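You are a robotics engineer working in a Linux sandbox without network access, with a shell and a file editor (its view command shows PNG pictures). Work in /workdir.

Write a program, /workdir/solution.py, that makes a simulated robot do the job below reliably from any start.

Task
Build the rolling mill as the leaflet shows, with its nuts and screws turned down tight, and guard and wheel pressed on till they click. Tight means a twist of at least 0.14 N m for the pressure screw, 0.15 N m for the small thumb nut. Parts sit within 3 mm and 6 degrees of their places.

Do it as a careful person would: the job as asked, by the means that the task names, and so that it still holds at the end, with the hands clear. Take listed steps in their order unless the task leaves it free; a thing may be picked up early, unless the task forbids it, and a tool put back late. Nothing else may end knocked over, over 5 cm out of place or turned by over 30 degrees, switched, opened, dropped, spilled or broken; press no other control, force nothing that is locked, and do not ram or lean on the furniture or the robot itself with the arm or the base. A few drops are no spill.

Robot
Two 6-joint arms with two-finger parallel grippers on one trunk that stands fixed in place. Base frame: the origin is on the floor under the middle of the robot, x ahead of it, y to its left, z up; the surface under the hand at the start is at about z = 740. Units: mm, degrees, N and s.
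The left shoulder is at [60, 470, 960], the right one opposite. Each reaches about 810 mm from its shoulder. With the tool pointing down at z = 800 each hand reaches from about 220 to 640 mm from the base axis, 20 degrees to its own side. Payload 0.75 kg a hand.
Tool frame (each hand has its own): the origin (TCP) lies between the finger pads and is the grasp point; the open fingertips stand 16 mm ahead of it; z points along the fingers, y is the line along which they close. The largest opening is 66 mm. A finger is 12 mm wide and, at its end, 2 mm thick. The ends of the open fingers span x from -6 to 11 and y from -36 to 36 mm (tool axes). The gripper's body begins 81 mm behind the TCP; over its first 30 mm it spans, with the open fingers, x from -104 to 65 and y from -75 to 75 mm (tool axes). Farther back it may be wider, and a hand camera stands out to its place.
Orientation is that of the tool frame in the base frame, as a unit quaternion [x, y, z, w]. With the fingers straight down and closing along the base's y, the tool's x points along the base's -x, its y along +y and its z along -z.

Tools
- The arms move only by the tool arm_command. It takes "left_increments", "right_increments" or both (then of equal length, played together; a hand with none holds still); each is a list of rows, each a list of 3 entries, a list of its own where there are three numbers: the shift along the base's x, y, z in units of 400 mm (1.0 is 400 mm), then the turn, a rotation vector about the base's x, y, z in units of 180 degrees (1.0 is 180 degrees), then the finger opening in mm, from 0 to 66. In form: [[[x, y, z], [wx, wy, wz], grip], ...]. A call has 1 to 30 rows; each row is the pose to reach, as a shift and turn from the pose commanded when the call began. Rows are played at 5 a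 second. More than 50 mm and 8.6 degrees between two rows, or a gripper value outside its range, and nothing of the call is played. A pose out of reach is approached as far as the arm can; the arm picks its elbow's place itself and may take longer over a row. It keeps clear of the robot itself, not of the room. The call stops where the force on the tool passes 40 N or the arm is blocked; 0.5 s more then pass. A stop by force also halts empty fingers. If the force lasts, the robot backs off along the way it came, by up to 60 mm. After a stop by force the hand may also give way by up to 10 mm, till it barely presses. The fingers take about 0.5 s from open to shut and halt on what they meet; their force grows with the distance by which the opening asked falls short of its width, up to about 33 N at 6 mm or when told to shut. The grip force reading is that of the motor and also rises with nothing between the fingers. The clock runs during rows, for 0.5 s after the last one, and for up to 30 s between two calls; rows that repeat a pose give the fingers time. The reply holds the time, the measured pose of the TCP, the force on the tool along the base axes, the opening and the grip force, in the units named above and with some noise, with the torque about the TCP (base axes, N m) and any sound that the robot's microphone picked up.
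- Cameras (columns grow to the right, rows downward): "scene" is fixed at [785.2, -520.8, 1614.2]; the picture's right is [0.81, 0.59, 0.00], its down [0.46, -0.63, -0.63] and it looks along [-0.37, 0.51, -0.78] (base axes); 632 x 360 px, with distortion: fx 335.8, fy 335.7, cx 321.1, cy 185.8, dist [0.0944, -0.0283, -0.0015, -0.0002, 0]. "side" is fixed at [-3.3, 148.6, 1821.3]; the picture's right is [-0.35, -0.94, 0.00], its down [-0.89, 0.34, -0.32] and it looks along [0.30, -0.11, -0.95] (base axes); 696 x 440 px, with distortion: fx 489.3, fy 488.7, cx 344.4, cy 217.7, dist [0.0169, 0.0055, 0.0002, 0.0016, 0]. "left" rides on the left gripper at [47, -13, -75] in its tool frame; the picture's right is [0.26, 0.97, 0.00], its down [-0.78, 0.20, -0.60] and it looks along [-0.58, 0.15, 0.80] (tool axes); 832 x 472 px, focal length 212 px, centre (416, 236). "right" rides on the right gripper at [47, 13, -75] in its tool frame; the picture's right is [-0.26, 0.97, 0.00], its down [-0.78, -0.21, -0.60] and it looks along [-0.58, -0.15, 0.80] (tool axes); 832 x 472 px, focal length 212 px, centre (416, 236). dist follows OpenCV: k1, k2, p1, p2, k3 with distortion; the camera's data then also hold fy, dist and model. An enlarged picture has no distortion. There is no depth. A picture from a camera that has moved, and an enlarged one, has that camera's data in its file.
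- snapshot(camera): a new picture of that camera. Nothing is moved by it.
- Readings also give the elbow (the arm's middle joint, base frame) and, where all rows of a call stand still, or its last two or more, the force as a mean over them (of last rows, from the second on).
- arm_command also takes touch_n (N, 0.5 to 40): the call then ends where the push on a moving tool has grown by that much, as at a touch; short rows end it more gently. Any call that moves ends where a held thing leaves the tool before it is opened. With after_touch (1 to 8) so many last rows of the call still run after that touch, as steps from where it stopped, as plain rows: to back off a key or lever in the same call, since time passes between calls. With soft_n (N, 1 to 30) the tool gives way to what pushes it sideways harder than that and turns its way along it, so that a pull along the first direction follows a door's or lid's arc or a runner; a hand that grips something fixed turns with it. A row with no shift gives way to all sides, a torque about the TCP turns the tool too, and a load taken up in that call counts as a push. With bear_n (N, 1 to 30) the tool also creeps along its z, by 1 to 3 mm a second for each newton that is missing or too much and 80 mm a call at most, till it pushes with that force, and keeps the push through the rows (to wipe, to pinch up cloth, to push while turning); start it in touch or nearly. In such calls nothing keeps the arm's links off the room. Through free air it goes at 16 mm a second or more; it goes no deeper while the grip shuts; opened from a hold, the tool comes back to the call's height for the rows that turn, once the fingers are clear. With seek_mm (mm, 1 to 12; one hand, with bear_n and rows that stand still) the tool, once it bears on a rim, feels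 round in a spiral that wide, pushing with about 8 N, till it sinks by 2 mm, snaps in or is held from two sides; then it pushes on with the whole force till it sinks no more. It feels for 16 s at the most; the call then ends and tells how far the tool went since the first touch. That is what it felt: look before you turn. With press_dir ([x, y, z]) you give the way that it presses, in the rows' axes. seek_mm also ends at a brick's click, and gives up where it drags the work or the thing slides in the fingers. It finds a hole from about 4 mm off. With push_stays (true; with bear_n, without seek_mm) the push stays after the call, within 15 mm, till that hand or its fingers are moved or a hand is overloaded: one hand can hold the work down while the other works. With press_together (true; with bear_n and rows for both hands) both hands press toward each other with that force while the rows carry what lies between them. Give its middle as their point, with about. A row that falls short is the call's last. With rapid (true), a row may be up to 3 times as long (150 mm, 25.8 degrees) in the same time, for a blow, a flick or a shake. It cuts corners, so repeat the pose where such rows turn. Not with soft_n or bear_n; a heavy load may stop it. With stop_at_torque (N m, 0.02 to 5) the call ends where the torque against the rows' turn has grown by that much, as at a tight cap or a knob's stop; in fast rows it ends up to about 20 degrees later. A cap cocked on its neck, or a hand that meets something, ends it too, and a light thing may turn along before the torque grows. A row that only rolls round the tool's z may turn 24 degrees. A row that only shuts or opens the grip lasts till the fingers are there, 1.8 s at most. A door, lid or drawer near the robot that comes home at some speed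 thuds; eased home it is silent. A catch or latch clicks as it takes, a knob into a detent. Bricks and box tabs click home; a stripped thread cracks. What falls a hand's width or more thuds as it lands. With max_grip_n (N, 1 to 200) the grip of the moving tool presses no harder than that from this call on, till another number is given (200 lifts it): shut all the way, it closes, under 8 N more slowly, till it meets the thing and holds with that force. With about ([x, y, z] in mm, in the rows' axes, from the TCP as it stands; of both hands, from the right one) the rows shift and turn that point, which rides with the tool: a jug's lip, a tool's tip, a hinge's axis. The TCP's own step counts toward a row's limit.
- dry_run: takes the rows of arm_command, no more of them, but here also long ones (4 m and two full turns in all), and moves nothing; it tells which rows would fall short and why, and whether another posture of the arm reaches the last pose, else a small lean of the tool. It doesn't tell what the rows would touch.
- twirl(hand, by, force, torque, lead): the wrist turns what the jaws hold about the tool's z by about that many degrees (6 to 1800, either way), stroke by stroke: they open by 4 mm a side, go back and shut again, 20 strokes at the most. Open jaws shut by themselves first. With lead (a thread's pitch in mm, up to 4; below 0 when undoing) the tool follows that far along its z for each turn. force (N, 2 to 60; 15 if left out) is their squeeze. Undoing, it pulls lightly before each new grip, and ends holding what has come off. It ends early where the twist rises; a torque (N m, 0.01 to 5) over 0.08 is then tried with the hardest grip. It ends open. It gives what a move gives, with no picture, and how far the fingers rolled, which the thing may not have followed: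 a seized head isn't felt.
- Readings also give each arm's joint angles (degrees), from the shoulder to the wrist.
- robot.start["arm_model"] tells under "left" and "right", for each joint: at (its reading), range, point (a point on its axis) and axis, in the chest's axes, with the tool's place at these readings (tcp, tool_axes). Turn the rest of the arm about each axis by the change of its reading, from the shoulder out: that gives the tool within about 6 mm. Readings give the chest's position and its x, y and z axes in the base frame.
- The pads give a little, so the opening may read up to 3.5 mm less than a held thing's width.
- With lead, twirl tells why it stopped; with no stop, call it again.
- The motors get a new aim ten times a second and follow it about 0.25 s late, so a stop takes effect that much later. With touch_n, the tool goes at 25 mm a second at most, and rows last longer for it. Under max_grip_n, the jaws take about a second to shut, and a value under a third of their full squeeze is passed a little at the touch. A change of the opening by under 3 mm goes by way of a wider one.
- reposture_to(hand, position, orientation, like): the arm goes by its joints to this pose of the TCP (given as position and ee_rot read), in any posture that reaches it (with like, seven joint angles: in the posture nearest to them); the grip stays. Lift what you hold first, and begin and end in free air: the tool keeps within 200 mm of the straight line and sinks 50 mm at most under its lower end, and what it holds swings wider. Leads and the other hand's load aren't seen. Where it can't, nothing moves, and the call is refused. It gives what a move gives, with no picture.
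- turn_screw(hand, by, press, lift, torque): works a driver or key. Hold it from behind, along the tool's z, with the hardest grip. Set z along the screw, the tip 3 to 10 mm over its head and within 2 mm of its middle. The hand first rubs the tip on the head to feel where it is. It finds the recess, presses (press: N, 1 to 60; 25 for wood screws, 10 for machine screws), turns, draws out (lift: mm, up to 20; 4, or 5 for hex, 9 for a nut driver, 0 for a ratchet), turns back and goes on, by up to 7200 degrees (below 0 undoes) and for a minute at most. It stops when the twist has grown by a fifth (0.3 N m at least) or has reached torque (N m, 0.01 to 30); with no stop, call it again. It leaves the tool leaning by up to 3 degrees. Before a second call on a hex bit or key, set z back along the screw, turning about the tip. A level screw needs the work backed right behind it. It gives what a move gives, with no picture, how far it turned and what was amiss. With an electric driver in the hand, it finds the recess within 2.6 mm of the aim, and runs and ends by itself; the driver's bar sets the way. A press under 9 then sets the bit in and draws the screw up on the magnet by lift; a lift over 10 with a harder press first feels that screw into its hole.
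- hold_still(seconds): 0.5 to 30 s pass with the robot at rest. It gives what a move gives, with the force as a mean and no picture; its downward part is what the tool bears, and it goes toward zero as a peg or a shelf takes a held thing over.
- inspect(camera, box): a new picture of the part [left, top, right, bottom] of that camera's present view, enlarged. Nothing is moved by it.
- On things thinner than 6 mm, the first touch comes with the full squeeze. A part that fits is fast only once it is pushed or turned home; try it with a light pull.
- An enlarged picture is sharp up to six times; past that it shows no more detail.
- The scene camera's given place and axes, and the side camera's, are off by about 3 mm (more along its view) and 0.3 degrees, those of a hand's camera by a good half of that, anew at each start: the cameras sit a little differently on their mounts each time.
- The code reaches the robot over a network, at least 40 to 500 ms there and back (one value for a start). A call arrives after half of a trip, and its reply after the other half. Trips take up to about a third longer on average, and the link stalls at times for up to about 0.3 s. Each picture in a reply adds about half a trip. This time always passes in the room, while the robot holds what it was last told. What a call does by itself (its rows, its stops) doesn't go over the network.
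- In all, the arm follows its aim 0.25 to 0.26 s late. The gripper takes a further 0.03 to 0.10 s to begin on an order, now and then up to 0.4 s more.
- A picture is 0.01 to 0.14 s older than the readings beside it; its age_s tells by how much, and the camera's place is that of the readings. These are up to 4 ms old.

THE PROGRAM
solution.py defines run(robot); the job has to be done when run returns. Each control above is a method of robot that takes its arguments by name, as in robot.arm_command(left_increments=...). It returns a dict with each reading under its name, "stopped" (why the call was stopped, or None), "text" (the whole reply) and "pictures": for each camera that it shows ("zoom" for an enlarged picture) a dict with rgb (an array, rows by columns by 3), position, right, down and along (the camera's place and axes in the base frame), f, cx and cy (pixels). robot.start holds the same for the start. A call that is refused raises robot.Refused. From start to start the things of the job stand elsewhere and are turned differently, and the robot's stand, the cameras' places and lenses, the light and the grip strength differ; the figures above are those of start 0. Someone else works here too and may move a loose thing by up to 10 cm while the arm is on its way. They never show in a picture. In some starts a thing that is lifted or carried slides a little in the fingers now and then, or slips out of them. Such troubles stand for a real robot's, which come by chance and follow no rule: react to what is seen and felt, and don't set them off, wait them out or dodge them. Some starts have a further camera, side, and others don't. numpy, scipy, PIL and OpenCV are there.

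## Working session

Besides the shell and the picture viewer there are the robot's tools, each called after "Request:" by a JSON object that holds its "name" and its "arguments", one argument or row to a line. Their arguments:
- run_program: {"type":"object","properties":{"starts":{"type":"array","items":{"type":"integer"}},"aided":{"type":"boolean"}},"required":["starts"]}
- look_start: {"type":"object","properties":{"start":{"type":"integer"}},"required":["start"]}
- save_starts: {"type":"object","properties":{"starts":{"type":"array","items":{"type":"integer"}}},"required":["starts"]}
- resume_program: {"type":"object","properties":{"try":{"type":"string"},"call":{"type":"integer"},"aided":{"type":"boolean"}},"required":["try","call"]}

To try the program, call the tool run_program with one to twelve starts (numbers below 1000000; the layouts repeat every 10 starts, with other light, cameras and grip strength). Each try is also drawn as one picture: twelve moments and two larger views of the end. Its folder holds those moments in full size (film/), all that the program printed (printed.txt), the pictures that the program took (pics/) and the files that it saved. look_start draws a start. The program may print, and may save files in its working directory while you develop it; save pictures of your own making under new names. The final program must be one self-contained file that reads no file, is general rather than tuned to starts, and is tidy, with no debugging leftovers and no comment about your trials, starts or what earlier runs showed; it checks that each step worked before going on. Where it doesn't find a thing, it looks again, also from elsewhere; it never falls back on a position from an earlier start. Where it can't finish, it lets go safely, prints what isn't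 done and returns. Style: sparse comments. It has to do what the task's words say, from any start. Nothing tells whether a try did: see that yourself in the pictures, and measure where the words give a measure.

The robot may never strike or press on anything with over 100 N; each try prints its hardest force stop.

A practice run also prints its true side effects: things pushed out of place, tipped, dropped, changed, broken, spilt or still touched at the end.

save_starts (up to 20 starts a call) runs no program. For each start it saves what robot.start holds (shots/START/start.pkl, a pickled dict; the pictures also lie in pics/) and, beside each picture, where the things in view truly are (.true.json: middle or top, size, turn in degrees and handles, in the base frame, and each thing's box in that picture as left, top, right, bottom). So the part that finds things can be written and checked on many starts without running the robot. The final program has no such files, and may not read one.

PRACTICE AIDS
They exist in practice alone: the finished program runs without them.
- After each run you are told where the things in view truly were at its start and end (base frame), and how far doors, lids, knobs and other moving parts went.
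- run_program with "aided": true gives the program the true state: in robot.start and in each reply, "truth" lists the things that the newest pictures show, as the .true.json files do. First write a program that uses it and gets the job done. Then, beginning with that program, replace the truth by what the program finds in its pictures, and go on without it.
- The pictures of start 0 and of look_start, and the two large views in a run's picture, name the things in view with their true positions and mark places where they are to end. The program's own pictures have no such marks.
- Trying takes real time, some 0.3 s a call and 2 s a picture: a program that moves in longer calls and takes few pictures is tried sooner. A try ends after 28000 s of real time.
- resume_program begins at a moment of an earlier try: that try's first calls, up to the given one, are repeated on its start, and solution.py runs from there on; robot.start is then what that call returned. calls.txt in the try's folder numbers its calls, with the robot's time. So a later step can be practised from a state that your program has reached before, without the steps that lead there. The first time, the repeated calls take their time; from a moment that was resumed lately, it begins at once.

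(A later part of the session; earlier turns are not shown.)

```bash
cd /workdir; ls; ls src tools mains; wc -l src/*
```

```text
build.py
mains
old
pics
runs
shots
solution.py
src
start0
tools
mains:
m1.py
m2.py
m3.py
m4.py
m5.py
m6.py
m7.py
r.py
sv.py
t1.py
t2.py
t3.py

src:
00_head.py
10_shape.py
12_models.py
14_kinds.py
20_vision.py
25_finding.py
30_arm.py
35_terrain.py
40_scene.py
42_survey.py
50_plan.py
55_haul.py
60_work.py
90_run.py
dev.py

tools:
L
P
R
S.py
T
an_fric.py
an_fric2.py
body.py
body2.py
bodyD.pkl
cal15.pkl
cal5.pkl
cal_an.py
cal_fit.py
cal_nl.py
ed.py
fit_a.py
fit_b.py
fit_c.py
fit_frame.py
fr.py
frame_poses.pkl
hl.py
io_.py
lint.py
mont.py
off.py
ov.py
parts0.pkl
parts1.pkl
parts2.pkl
parts3.pkl
parts4.pkl
parts5.pkl
parts6.pkl
parts7.pkl
parts8.pkl
parts9.pkl
pfit.py
pl.py
rect_grip.py
scene0.pkl
scene1.pkl
scene2.pkl
scene3.pkl
scene4.pkl
scene5.pkl
scene6.pkl
scene7.pkl
scene8.pkl
scene9.pkl
sv.py
svparts0.pkl
svparts5.pkl
t0.py
t1.py
t10.py
t11.py
t12.py
t13.py
t14.py
t15.py
t16.py
t17.py
t2.py
t20.py
t21.py
t22.py
t3.py
t4.py
t5.py
t6.py
t7.py
t8.py
t9.py
topv.py
tr.py
w1.py
why.py
   101 src/00_head.py
    96 src/10_shape.py
   180 src/12_models.py
    87 src/14_kinds.py
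   259 src/20_vision.py
   114 src/25_finding.py
   308 src/30_arm.py
    63 src/35_terrain.py
   151 src/40_scene.py
   243 src/42_survey.py
   181 src/50_plan.py
    89 src/55_haul.py
   498 src/60_work.py
    16 src/90_run.py
    59 src/dev.py
  2445 total
```

```bash
cd /workdir; cat src/00_head.py src/10_shape.py src/12_models.py src/14_kinds.py
```

```text
"""Builds the rolling mill with two arms and their hand cameras (mm, degrees, N)."""
import collections
import contextlib
import copy
import functools
import itertools
import operator
import re

import cv2
import numpy as np
from scipy.optimize import least_squares
from scipy.spatial import ConvexHull, Delaunay, KDTree
from scipy.spatial.transform import Rotation

TABLE = 740.0
X, Y, Z = np.eye(3)
SIGNS = (1, -1)
norm, first = np.linalg.norm, operator.itemgetter(0)


class Trouble(Exception):
    """A step did not work out."""


# ---------------------------------------------------------------- poses

def turn(axis, degrees):
    """Rotation about an axis as a 4x4 pose; a stack of them for an array of angles."""
    angles = np.radians(np.asarray(degrees, float))[..., None, None]
    k = np.zeros((4, 4))
    k[:3, :3] = np.cross(np.eye(3), unit(axis))
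    return np.eye(4) + np.sin(angles) * k + (1 - np.cos(angles)) * (k @ k)


def shift(*offset):
    offset = np.asarray(offset[0] if len(offset) == 1 else offset, float)
    T = np.tile(np.eye(4), offset.shape[:-1] + (1, 1))
    T[..., :3, 3] = offset
    return T


def placed(T, position):
    T = np.array(T)
    T[..., :3, 3] = position
    return T


def inv(T):
    return np.linalg.inv(T)


def unit(v):
    v = np.asarray(v, float)
    return v / (norm(v, axis=-1, keepdims=True) + 1e-12)


def apply(T, points):
    moved = np.asarray(points, float) @ np.swapaxes(T[..., :3, :3], -1, -2)
    return moved + (T[..., None, :3, 3] if np.ndim(points) > 1 else T[..., :3, 3])


def angle(a, b):
    return np.degrees(np.arccos(np.clip((unit(a) * unit(b)).sum(-1), -1, 1)))


def swing(a, b):
    """The shortest rotation that takes direction a to b."""
    axis = np.cross(a, b)
    if norm(axis) < 1e-9:
        axis = np.cross(a, X if abs(unit(a)[0]) < 0.9 else Y)
    return turn(axis, angle(a, b))


def alike(A, B):
    """Whether two attitudes differ by less than about 22 degrees."""
    return (A[..., :3, :3] * B[..., :3, :3]).sum((-1, -2)) > 2.85


def heading(T):
    return np.degrees(np.arctan2(T[1, 0], T[0, 0]))


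def nudged(T, step, pivot=(0, 0, 0)):
    """T turned by step[:3] about its own point pivot and shifted by step[3:], in outer axes."""
    centre = apply(T, pivot)
    return shift(centre + step[3:]) @ turn(step[:3], norm(step[:3])) @ shift(-centre) @ T


def step_between(A, B, pivot=(0, 0, 0)):
    rotation = Rotation.from_matrix((B @ inv(A))[..., :3, :3]).as_rotvec(degrees=True)
    return np.concatenate([rotation, apply(B, pivot) - apply(A, pivot)], -1)


def blend(A, B, count):
    step = step_between(A, B)
    return np.array([nudged(A, step * k / count) for k in range(1, count + 1)])


DOWN = turn(Y, 180)


# ---------------------------------------------------------------- shapes

def span(size):
    return sorted(size) if np.ndim(size) else (-size, size)


def circle(centre, axis, radius, count=24, arc=(0, 360)):
    angles = np.radians(np.linspace(*arc, count + 1))[:, None]
    u = np.roll(axis, 1)
    return np.asarray(centre) + radius * (np.cos(angles) * u + np.sin(angles) * np.cross(axis, u))


class Shape:
    """Convex solids, and the edges of them that a picture can show."""

    def __init__(self):
        self.solids, self.creases, self.lines, self.rods = [], [], [], []

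    def block(self, x, y, z, inset=0.0, edges=True):
        (x0, x1), (y0, y1), (z0, z1) = span(x), span(y), span(z)
        low, high = (np.array([(x0 + i, y0 + i, h), (x1 - i, y0 + i, h),
                               (x1 - i, y1 - i, h), (x0 + i, y1 - i, h)])
                     for i, h in ((0, z0), (inset, z1)))
        self.solids.append(np.r_[low, high])
        if edges:
            for k in range(4):
                self.creases += [(low[k - 1], low[k]), (high[k - 1], high[k]), (low[k], high[k])]

    def line(self, points):
        self.lines += zip(points[:-1], points[1:])

    def ring(self, centre, axis, radius, **options):
        self.line(circle(centre, axis, radius, **options))

    def rod(self, axis, ends, radius, at=(0, 0, 0), rims=(True, True)):
        a, b = (np.asarray(at) + axis * end for end in ends)
        self.solids.append(np.r_[circle(a, axis, radius, 16)[1:], circle(b, axis, radius, 16)[1:]])
        self.rods.append((a, b, radius))
        for centre in itertools.compress((a, b), rims):
            self.ring(centre, axis, radius)

    def finish(self, spacing=1.0):
        self.spacing = spacing
        self.corners = np.concatenate(self.solids)
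        self.centre = (self.corners.min(0) + self.corners.max(0)) / 2
        self.radius = norm(self.corners - self.centre, axis=1).max()
        faces = [np.unique(ConvexHull(s).equations.round(5), axis=0) for s in self.solids]
        self.faces = np.concatenate(faces).astype('f4')
        self.starts = np.cumsum([0] + [len(f) for f in faces[:-1]])
        points, along = self.sample(self.creases)
        across = unit(np.cross(along, (0.31, 0.53, 0.79)))
        round_it = np.arange(12)[:, None, None] * np.pi / 6
        probes = points + 0.2 * (np.cos(round_it) * across + np.sin(round_it) * np.cross(along, across))
        real = (self.distance(probes) < 0).sum(0) % 6 != 0
        more_points, more_along = self.sample(self.lines)
        self.points, self.along = np.r_[points[real], more_points], np.r_[along[real], more_along]
        return self

    def sample(self, segments):
        a, b = np.reshape(segments, (-1, 2, 3)).transpose(1, 0, 2)
        counts = np.maximum(1, np.round(norm(b - a, axis=1) / self.spacing)).astype(int)
        which = np.repeat(np.arange(len(a)), counts)
        share = (np.arange(len(which)) - (np.cumsum(counts) - counts)[which] + 0.5) / counts[which]
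        return a[which] + (b - a)[which] * share[:, None], unit(b - a)[which]

    def heights(self, points):
        return np.asarray(points, 'f4') @ self.faces[:, :3].T + self.faces[:, 3]

    def distance(self, points):
        return np.maximum.reduceat(self.heights(points), self.starts, -1).min(-1)

    def hides(self, points, eye):
        start, end = self.heights(eye) + 0.1, self.heights(points) + 0.1
        with np.errstate(all='ignore'):
            cross = start / (start - end)
        enter = np.where(start > 0, np.where(end > 0, 2, cross), 0)
        leave = np.where((start <= 0) & (end > 0), cross, 1)
        return (np.maximum.reduceat(enter, self.starts, 1)
                < np.minimum.reduceat(leave, self.starts, 1)).any(1)

    def outline(self, eye):
        """The edge points seen from eye, and the directions of their edges."""
        flanks = []
        for a, b, radius in self.rods:
            axis = unit(b - a)
            out = eye - a - axis * ((eye - a) @ axis)
            near = radius / max(norm(out), radius)
            middle = radius * near * unit(out)
            side = radius * np.sqrt(1 - near ** 2) * np.cross(axis, unit(out))
            flanks += [(a + middle + s * side, b + middle + s * side) for s in SIGNS]
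        points, along = self.sample(flanks)
        points, along = np.r_[self.points, points], np.r_[self.along, along]
        seen = ~self.hides(points, eye)
        return points[seen], along[seen]


def frame_shape():
    """x runs along the rollers toward the wheel; the origin is on the table between the cheeks."""
    s = Shape()
    s.block((-85.3, 61.3), 73.3, (0, 16), edges=False)
    for side, z in itertools.product(SIGNS, (4.7, 13.3)):
        s.rod(X, (-85.3, 61.3), 2.7, (0, side * 72.8, z), rims=())
        s.rod(Y, (-73.3, 73.3), 2.7, (side * 72.8 - 12, 0, z), rims=())
    for a in SIGNS:
        cheek = (a * 37.6, a * 53.4)
        s.block(cheek, 16, (16, 44))
        for b in SIGNS:
            s.block(cheek, (b * 16, b * 46), (16, 112.1))
            s.block(cheek, (b * 16, b * 46), (112.1, 114), inset=1.85)
            s.rod(Z, (114, 140), 3, (a * 45.5, b * 34, 0), rims=())
            s.block(13.8, (a * 58 + b * 7.5, a * 58 + b * 13.8), (16, 36))
            s.block((b * 7.5, b * 13.8), (a * 50.5, a * 65.5), (16, 36))
    s.block((-77.4, -63.5), 19.1, (16, 26))
    return s.finish(2.0)


def bearing_shape(height, grooves):
    s = Shape()
    for a in SIGNS:
        s.block(12.5, (a * 7.4, a * 15.5), (0, height))
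        s.block(12.5, (a * 5.5, a * 7.4), (2.5 * (0 in grooves), height - 2.5), edges=False)
        for b in SIGNS:
            s.block((b * 8.6, b * 12.5), (a * 15.5, a * 21), (0, height))
        for z in grooves:
            s.ring((a * 12.5, 0, z), X, 7.4, count=10, arc=(180, 360) if z else (0, 180))
        if 0 not in grooves:
            s.line(np.array([(a * 12.5, -7.4, 0), (a * 12.5, 7.4, 0)]))
    s.block(12.5, 7.4, (7.3 * (0 in grooves), height - 7.3), edges=False)
    return s.finish(0.8)


def roller_shape(end, stub=False):
    s = Shape()
    s.rod(X, (-29.5, 29.5), 16)
    s.rod(X, (-31, 31), 14.5)
    s.rod(X, (-61.3, -31), 7, rims=(False, True))
    s.rod(X, (31, end), 7)
    s.rod(X, (-73.1, -61.3), 17.3)
    if stub:
        s.rod(X, (end, 88), 5)
    return s.finish(1.5)


def feed_shape():
    s = Shape()
    s.block(6.95, 6.95, (0, 55.3))
    s.block(21.9, 40, (55.3, 60))
    for a in SIGNS:
        s.block((a * 19.3, a * 21.9), 40, (60, 65.8))
    return s.finish(1.2)


def guard_shape():
    s = Shape()
    s.block((-10.2, -7.2), 21.6, (0, 98))
    s.block(10.2, 24.5, (98, 101))
    for a in SIGNS:
        s.block(10.2, (a * 21.6, a * 24.5), (0, 98))
    return s.finish(1.5)


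def yoke_shape():
    s = Shape()
    s.block(10, 46, (0, 14))
    s.rod(Z, (14, 17.5), 9)
    s.ring((0, 0, 17.5), Z, 5.2)
    for y, z in itertools.product((-34, 34), (0, 14)):
        s.ring((0, y, z), Z, 3.6, count=16)
    s.ring((0, 0, 0), Z, 4.3, count=16)
    return s.finish(1.0)


def nut_shape():
    s = Shape()
    s.rod(Z, (4.8, 15), 11.22)
    s.rod(Z, (0, 4.8), 7.2)
    for z in (0, 15):
        s.ring((0, 0, z), Z, 3.5, count=16)
    return s.finish(0.6)


def screw_shape():
    s = Shape()
    s.rod(Z, (46.6, 60.6), 14.7)
    s.rod(Z, (0, 46.6), 3.75)
    s.ring((0, 0, 60.6), Z, 5.65)
    return s.finish(0.8)


def wheel_shape():
    s = Shape()
    s.rod(X, (-4, 4), 48)
    s.rod(X, (-10, 7.5), 12.1)
    for a in range(0, 360, 30):
        s.solids.append(np.concatenate([circle((x, 0, 0), X, radius, 2, (a, a + 30))
                                        for x in (-6, 6) for radius in (40, 46)]))
    for x, radius in ((-6.1, 46), (6.1, 46), (-6.1, 39), (6.1, 39), (-10, 6.85), (7.5, 6.85)):
        s.ring((x, 0, 0), X, radius, count=48 if radius > 10 else 24)
    return s.finish(1.5)


def roller_board_shape():
    s = Shape()
    s.block(135, 111, (0, 8.6))
    for x, y in itertools.product((35, 97.6), (58, -34)):
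        s.block((x - 14, x + 14), (y - 4.5, y + 4.5), (8.6, 35), edges=False)
    return s.finish(4)


def wheel_board_shape():
    s = Shape()
    s.block(144, 124.4, (0, 8.6))
    boxes = [(-29.6, y, 13.8, 13.8, 26.5) for y in (92.2, 14.1)] + [(90, -25.7, 20.7, 7.9, 16.5)]
    boxes += [(90.4, y, 40, 4, 29.5) for y in (-81.6, -101.7)]
    boxes += [(x, y, 3.8, 11.6, 16.3) for x in (-52.7, -16.8) for y in (-51.8, -103.7)]
    for x, y, dx, dy, top in boxes:
        s.block((x - dx, x + dx), (y - dy, y + dy), (8.6, top))
    for y in (100.2, 38.2):
        s.rod(Z, (8.6, 38), 10.9, (90.2, y, 0))
    for k in range(4):
        s.rod(Z, (8.6, 15), 2.6, (-119.7, 90.3 - 58 * k, 0))
    return s.finish(4)


# The middle of the pads, and the places round a hand's camera, in the tool's axes.
PAD = np.array([4.0, 0, 0])
EYES = np.array([(x, y, -75) for x in (37, 57) for y in (13, -13)])
# Sections through the +y finger of shut jaws: z, from x, to x, from y, to y.
FINGER = ((16, -3, 10.5, 0, 2.5), (0, -7, 12, 0, 8), (-40, -23, 21, 2, 27),
          (-55, -29, 28, 4, 29), (-78, -21, 21, 4, 29))
KNUCKLE = ((-45, -26, 25, 3, 28), (-50, -29, 28, 4, 29), (-58, -29, 28, 4, 29), (-63, -21, 22, 4, 29))


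@functools.lru_cache
def finger_shape(gap):
    s = Shape()
    for side, sections in itertools.product(SIGNS, (FINGER[:3] + ((-78, -21, 21, 4, 29),), KNUCKLE)):
        s.solids.append(np.array([(x, side * (gap / 2 + y), z) for z, x0, x1, y0, y1 in sections
                                  for x in (x0 - 1, x1 + 1) for y in (y0 - 1, y1 + 1)]))
    return s.finish()


def grid(x, y, z, spacing):
    sides = [np.linspace(*span(s), int(np.ceil(np.ptp(span(s)) / spacing)) + 1) for s in (x, y, z)]
    return np.stack(np.meshgrid(*sides), -1).reshape(-1, 3)


def finger_points():
    """Points on the skin of the +y finger when the jaws are shut."""
    points = []
    for z in (15.5, 12, 8, 4, 0, -5, -10, -16, -22, -30, -38, -46, -55, -65):
        x0, x1, y0, y1 = (np.interp(-z, [-row[0] for row in FINGER], [row[k] for row in FINGER])
                          for k in range(1, 5))
        slab = grid((x0, x1), (y0, y1), (z, z), 4.5 if z > -12 else 7)
        points.append(slab[np.isin(slab[:, 0], (x0, x1)) | np.isin(slab[:, 1], (y0, y1))])
    return np.concatenate(points)


FINGER_POINTS = finger_points()
BODY_POINTS = np.concatenate([
    grid(22, 77, (-72, -72), 11), grid((-104, -30), 25, (-81, -81), 11), grid((30, 62), 25, (-68, -68), 11),
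    grid((-104, 65), 25, (-111, -111), 25), grid(35, 77, (-111, -111), 25), grid(45, 45, (-240, -150), 45)])


def finger_skin(gap):
    finger = FINGER_POINTS + (0, gap / 2, 0)
    return np.r_[finger, finger * (1, -1, 1)]


def hand_points(gap):
    return np.r_[finger_skin(gap), BODY_POINTS]


FRAME = frame_shape()
BOARDS = roller_board_shape(), wheel_board_shape()


# ---------------------------------------------------------------- kinds of parts

class Kind:
    """rests: (attitude, the yaw within which it looks different); twins: turns that change nothing."""

    def __init__(self, name, count, shape, colour, rests, twins, pinches, balance=None, steady=4):
        self.name, self.count, self.shape, self.colour = name, count, shape, colour
        self.rests, self.steady, self.twins, self.pinches = rests, steady, np.array(twins), pinches
        self.balance = shape.centre if balance is None else np.array(balance)
        self.clearest = 0.65 if 'roller' in name or name == 'wheel' else 0.85

    def attitudes(self, leaning=False):
        if leaning:
            leans = [turn(axis, 24) for axis in (X, Y, -X, -Y)]
            return np.concatenate([turn(Z, np.arange(0, 360, 15)) @ lean @ rest
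                                   for rest, yaw in self.rests for lean in leans[:max(yaw // 90, 1)]])
        return np.concatenate([turn(Z, np.arange(0, yaw, 12)) @ rest for rest, yaw in self.rests])

    def grasps(self):
        """Tool poses in the part's axes, their widths, how poor a hold each gives, and if it hides the part's foot."""
        pad, found = grid(5.5, (0, 0), (-9, 15.5), 1.8), []
        for axis, width, centres in self.pinches:
            across = np.roll(axis, 1)
            start = np.eye(4)
            start[:3, :3] = np.c_[np.cross(axis, across), axis, across]
            skin = [pad + (0, side * (width / 2 - 0.7), 0) for side in SIGNS]
            for centre, slant in itertools.product(centres, range(0, 360, 10)):
                poses = shift(centre) @ turn(axis, slant) @ start @ shift(np.outer(np.arange(-62, 4, 2.0), Z))
                touch = np.logical_and(*(self.shape.distance(apply(poses, side)) < 0 for side in skin))
                for k in touch.any(1).argmax() + np.array([2, 3, 4, 6, 9]):
                    if k >= len(poses) or touch[k].sum() < 10:
                        continue
                    lever = norm(np.cross(apply(poses[k], pad[touch[k]].mean(0)) - self.balance, axis))
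                    cost = 30 / touch[k].sum() + lever * self.shape.radius / 1200
                    found += [(tool, width, cost, self.hides_foot(tool)) for tool in poses[k] @ HALF_TURNS @ shift(-PAD)
                              if self.shape.distance(apply(tool, hand_points(width + 3))).min() > 0.3]
        return [np.array(column) for column in zip(*found)]

    def hides_foot(self, tool):
        if self not in TALL:
            return False
        foot = self.shape.points[self.shape.points[:, 2] < 1]
        return np.any([self.shape.hides(foot, eye) for eye in apply(tool, EYES)], 0).mean() > 0.85


def about(point, T):
    return shift(point) @ T @ shift(-np.array(point))


UPRIGHT, UPENDED, ON_SIDE, ON_END = np.eye(4), turn(X, 180), turn(Y, 90), turn(X, 90)
HALF_TURNS = turn(Z, [0, 180])
SPINS = np.arange(0, 360, 15)

HALF = Kind('half bearing', 4, bearing_shape(16, [16]), 'copper',
            [(UPRIGHT, 180), (UPENDED, 180), (ON_SIDE, 360), (ON_END, 360)], HALF_TURNS,
            [(X, 25, [(0, 0, 4.5), (0, 13, 8)]), (Y, 42, [(0, 0, 8)]), (Z, 16, [(0, 13, 8)])])
DOUBLE = Kind('double bearing', 2, bearing_shape(33.2, [0, 33.2]), 'brass',
              [(UPRIGHT, 180), (ON_SIDE, 180), (ON_END, 180)],
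              [*HALF_TURNS, *about((0, 0, 16.6), UPENDED @ HALF_TURNS)],
              [(X, 25, [(0, 0, 16.6), (0, 13, 24), (0, -13, 24)]), (Y, 42, [(0, 0, 16.6)]),
               (Z, 33.2, [(0, 13, 16.6)])])
LONG, SHORT = (Kind(name + ' roller', 1, shape, 'grey', [(UPRIGHT, 360)], turn(X, SPINS),
                    [(Y, 32, [(-7, 0, 0)])], (-7, 0, 0))
               for name, shape in (('long', roller_shape(73, stub=True)), ('short', roller_shape(60))))
FEED = Kind('feed table', 2, feed_shape(), 'grey',
            [(UPRIGHT, 180), (UPENDED, 180), (turn(Y, 74.9), 360), (turn(X, 59.1), 360)], HALF_TURNS,
            [(X, 43.8, [(0, y, 60.5) for y in (0, 18, 34)]), (X, 13.9, [(0, 0, 35)]), (Y, 13.9, [(0, 0, 35)])],
            (0, 0, 50), steady=2)
GUARD = Kind('guard', 1, guard_shape(), 'brass',
             [(UPRIGHT, 360), (ON_SIDE, 360), (turn(Y, -90), 360), (ON_END, 360), (turn(X, -90), 360)], [UPRIGHT],
             [(Y, 49, [(0, 0, z) for z in (90, 75, 50)]), (X, 20.4, [(0, y, z) for y in (22, -22) for z in (92, 70)])])
YOKE = Kind('yoke', 2, yoke_shape(), 'grey', [(UPRIGHT, 180), (ON_END, 360), (turn(X, 175), 180), (ON_SIDE, 360)],
            HALF_TURNS, [(X, 20, [(0, y, 7) for y in (0, 18, 34)]), (Z, 14, [(0, y, 7) for y in (22, 36)])], steady=2)
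NUT = Kind('nut', 4, nut_shape(), 'brass', [(UPRIGHT, 1), (UPENDED, 1), (ON_END, 360), (turn(X, 52), 360)],
           turn(Z, SPINS), [(Y, 22.3, [(0, 0, 10)])], (0, 0, 9), steady=3)
SCREW = Kind('pressure screw', 2, screw_shape(), 'grey', [(UPRIGHT, 1), (UPENDED, 1), (turn(X, 76.8), 360)],
             turn(Z, SPINS), [(Y, 29.4, [(0, 0, 53.6)])], (0, 0, 45), steady=3)
WHEEL = Kind('wheel', 1, wheel_shape(), 'red', [(UPRIGHT, 360), (ON_SIDE, 1), (turn(Y, -90), 1)],
             turn(X, SPINS), [(X, 12.2, [(0, 0, 30)])], (0, 0, 0), steady=0)
THREADED, TALL, SNAPPING = (NUT, SCREW), (FEED, GUARD, SCREW), (GUARD, WHEEL)
# Turns after which a part looks nearly, but not quite, the same, and which of its axes they reverse.
LOOKALIKES = {HALF: (about((0, 0, 8), UPENDED), 2), YOKE: (about((0, 0, 7), UPENDED), 2),
              NUT: (about((0, 0, 10), UPENDED), 2), GUARD: (HALF_TURNS[1], 0), WHEEL: (HALF_TURNS[1], 0)}
KINDS = LONG, SHORT, FEED, GUARD, WHEEL, YOKE, SCREW, DOUBLE, HALF, NUT
```

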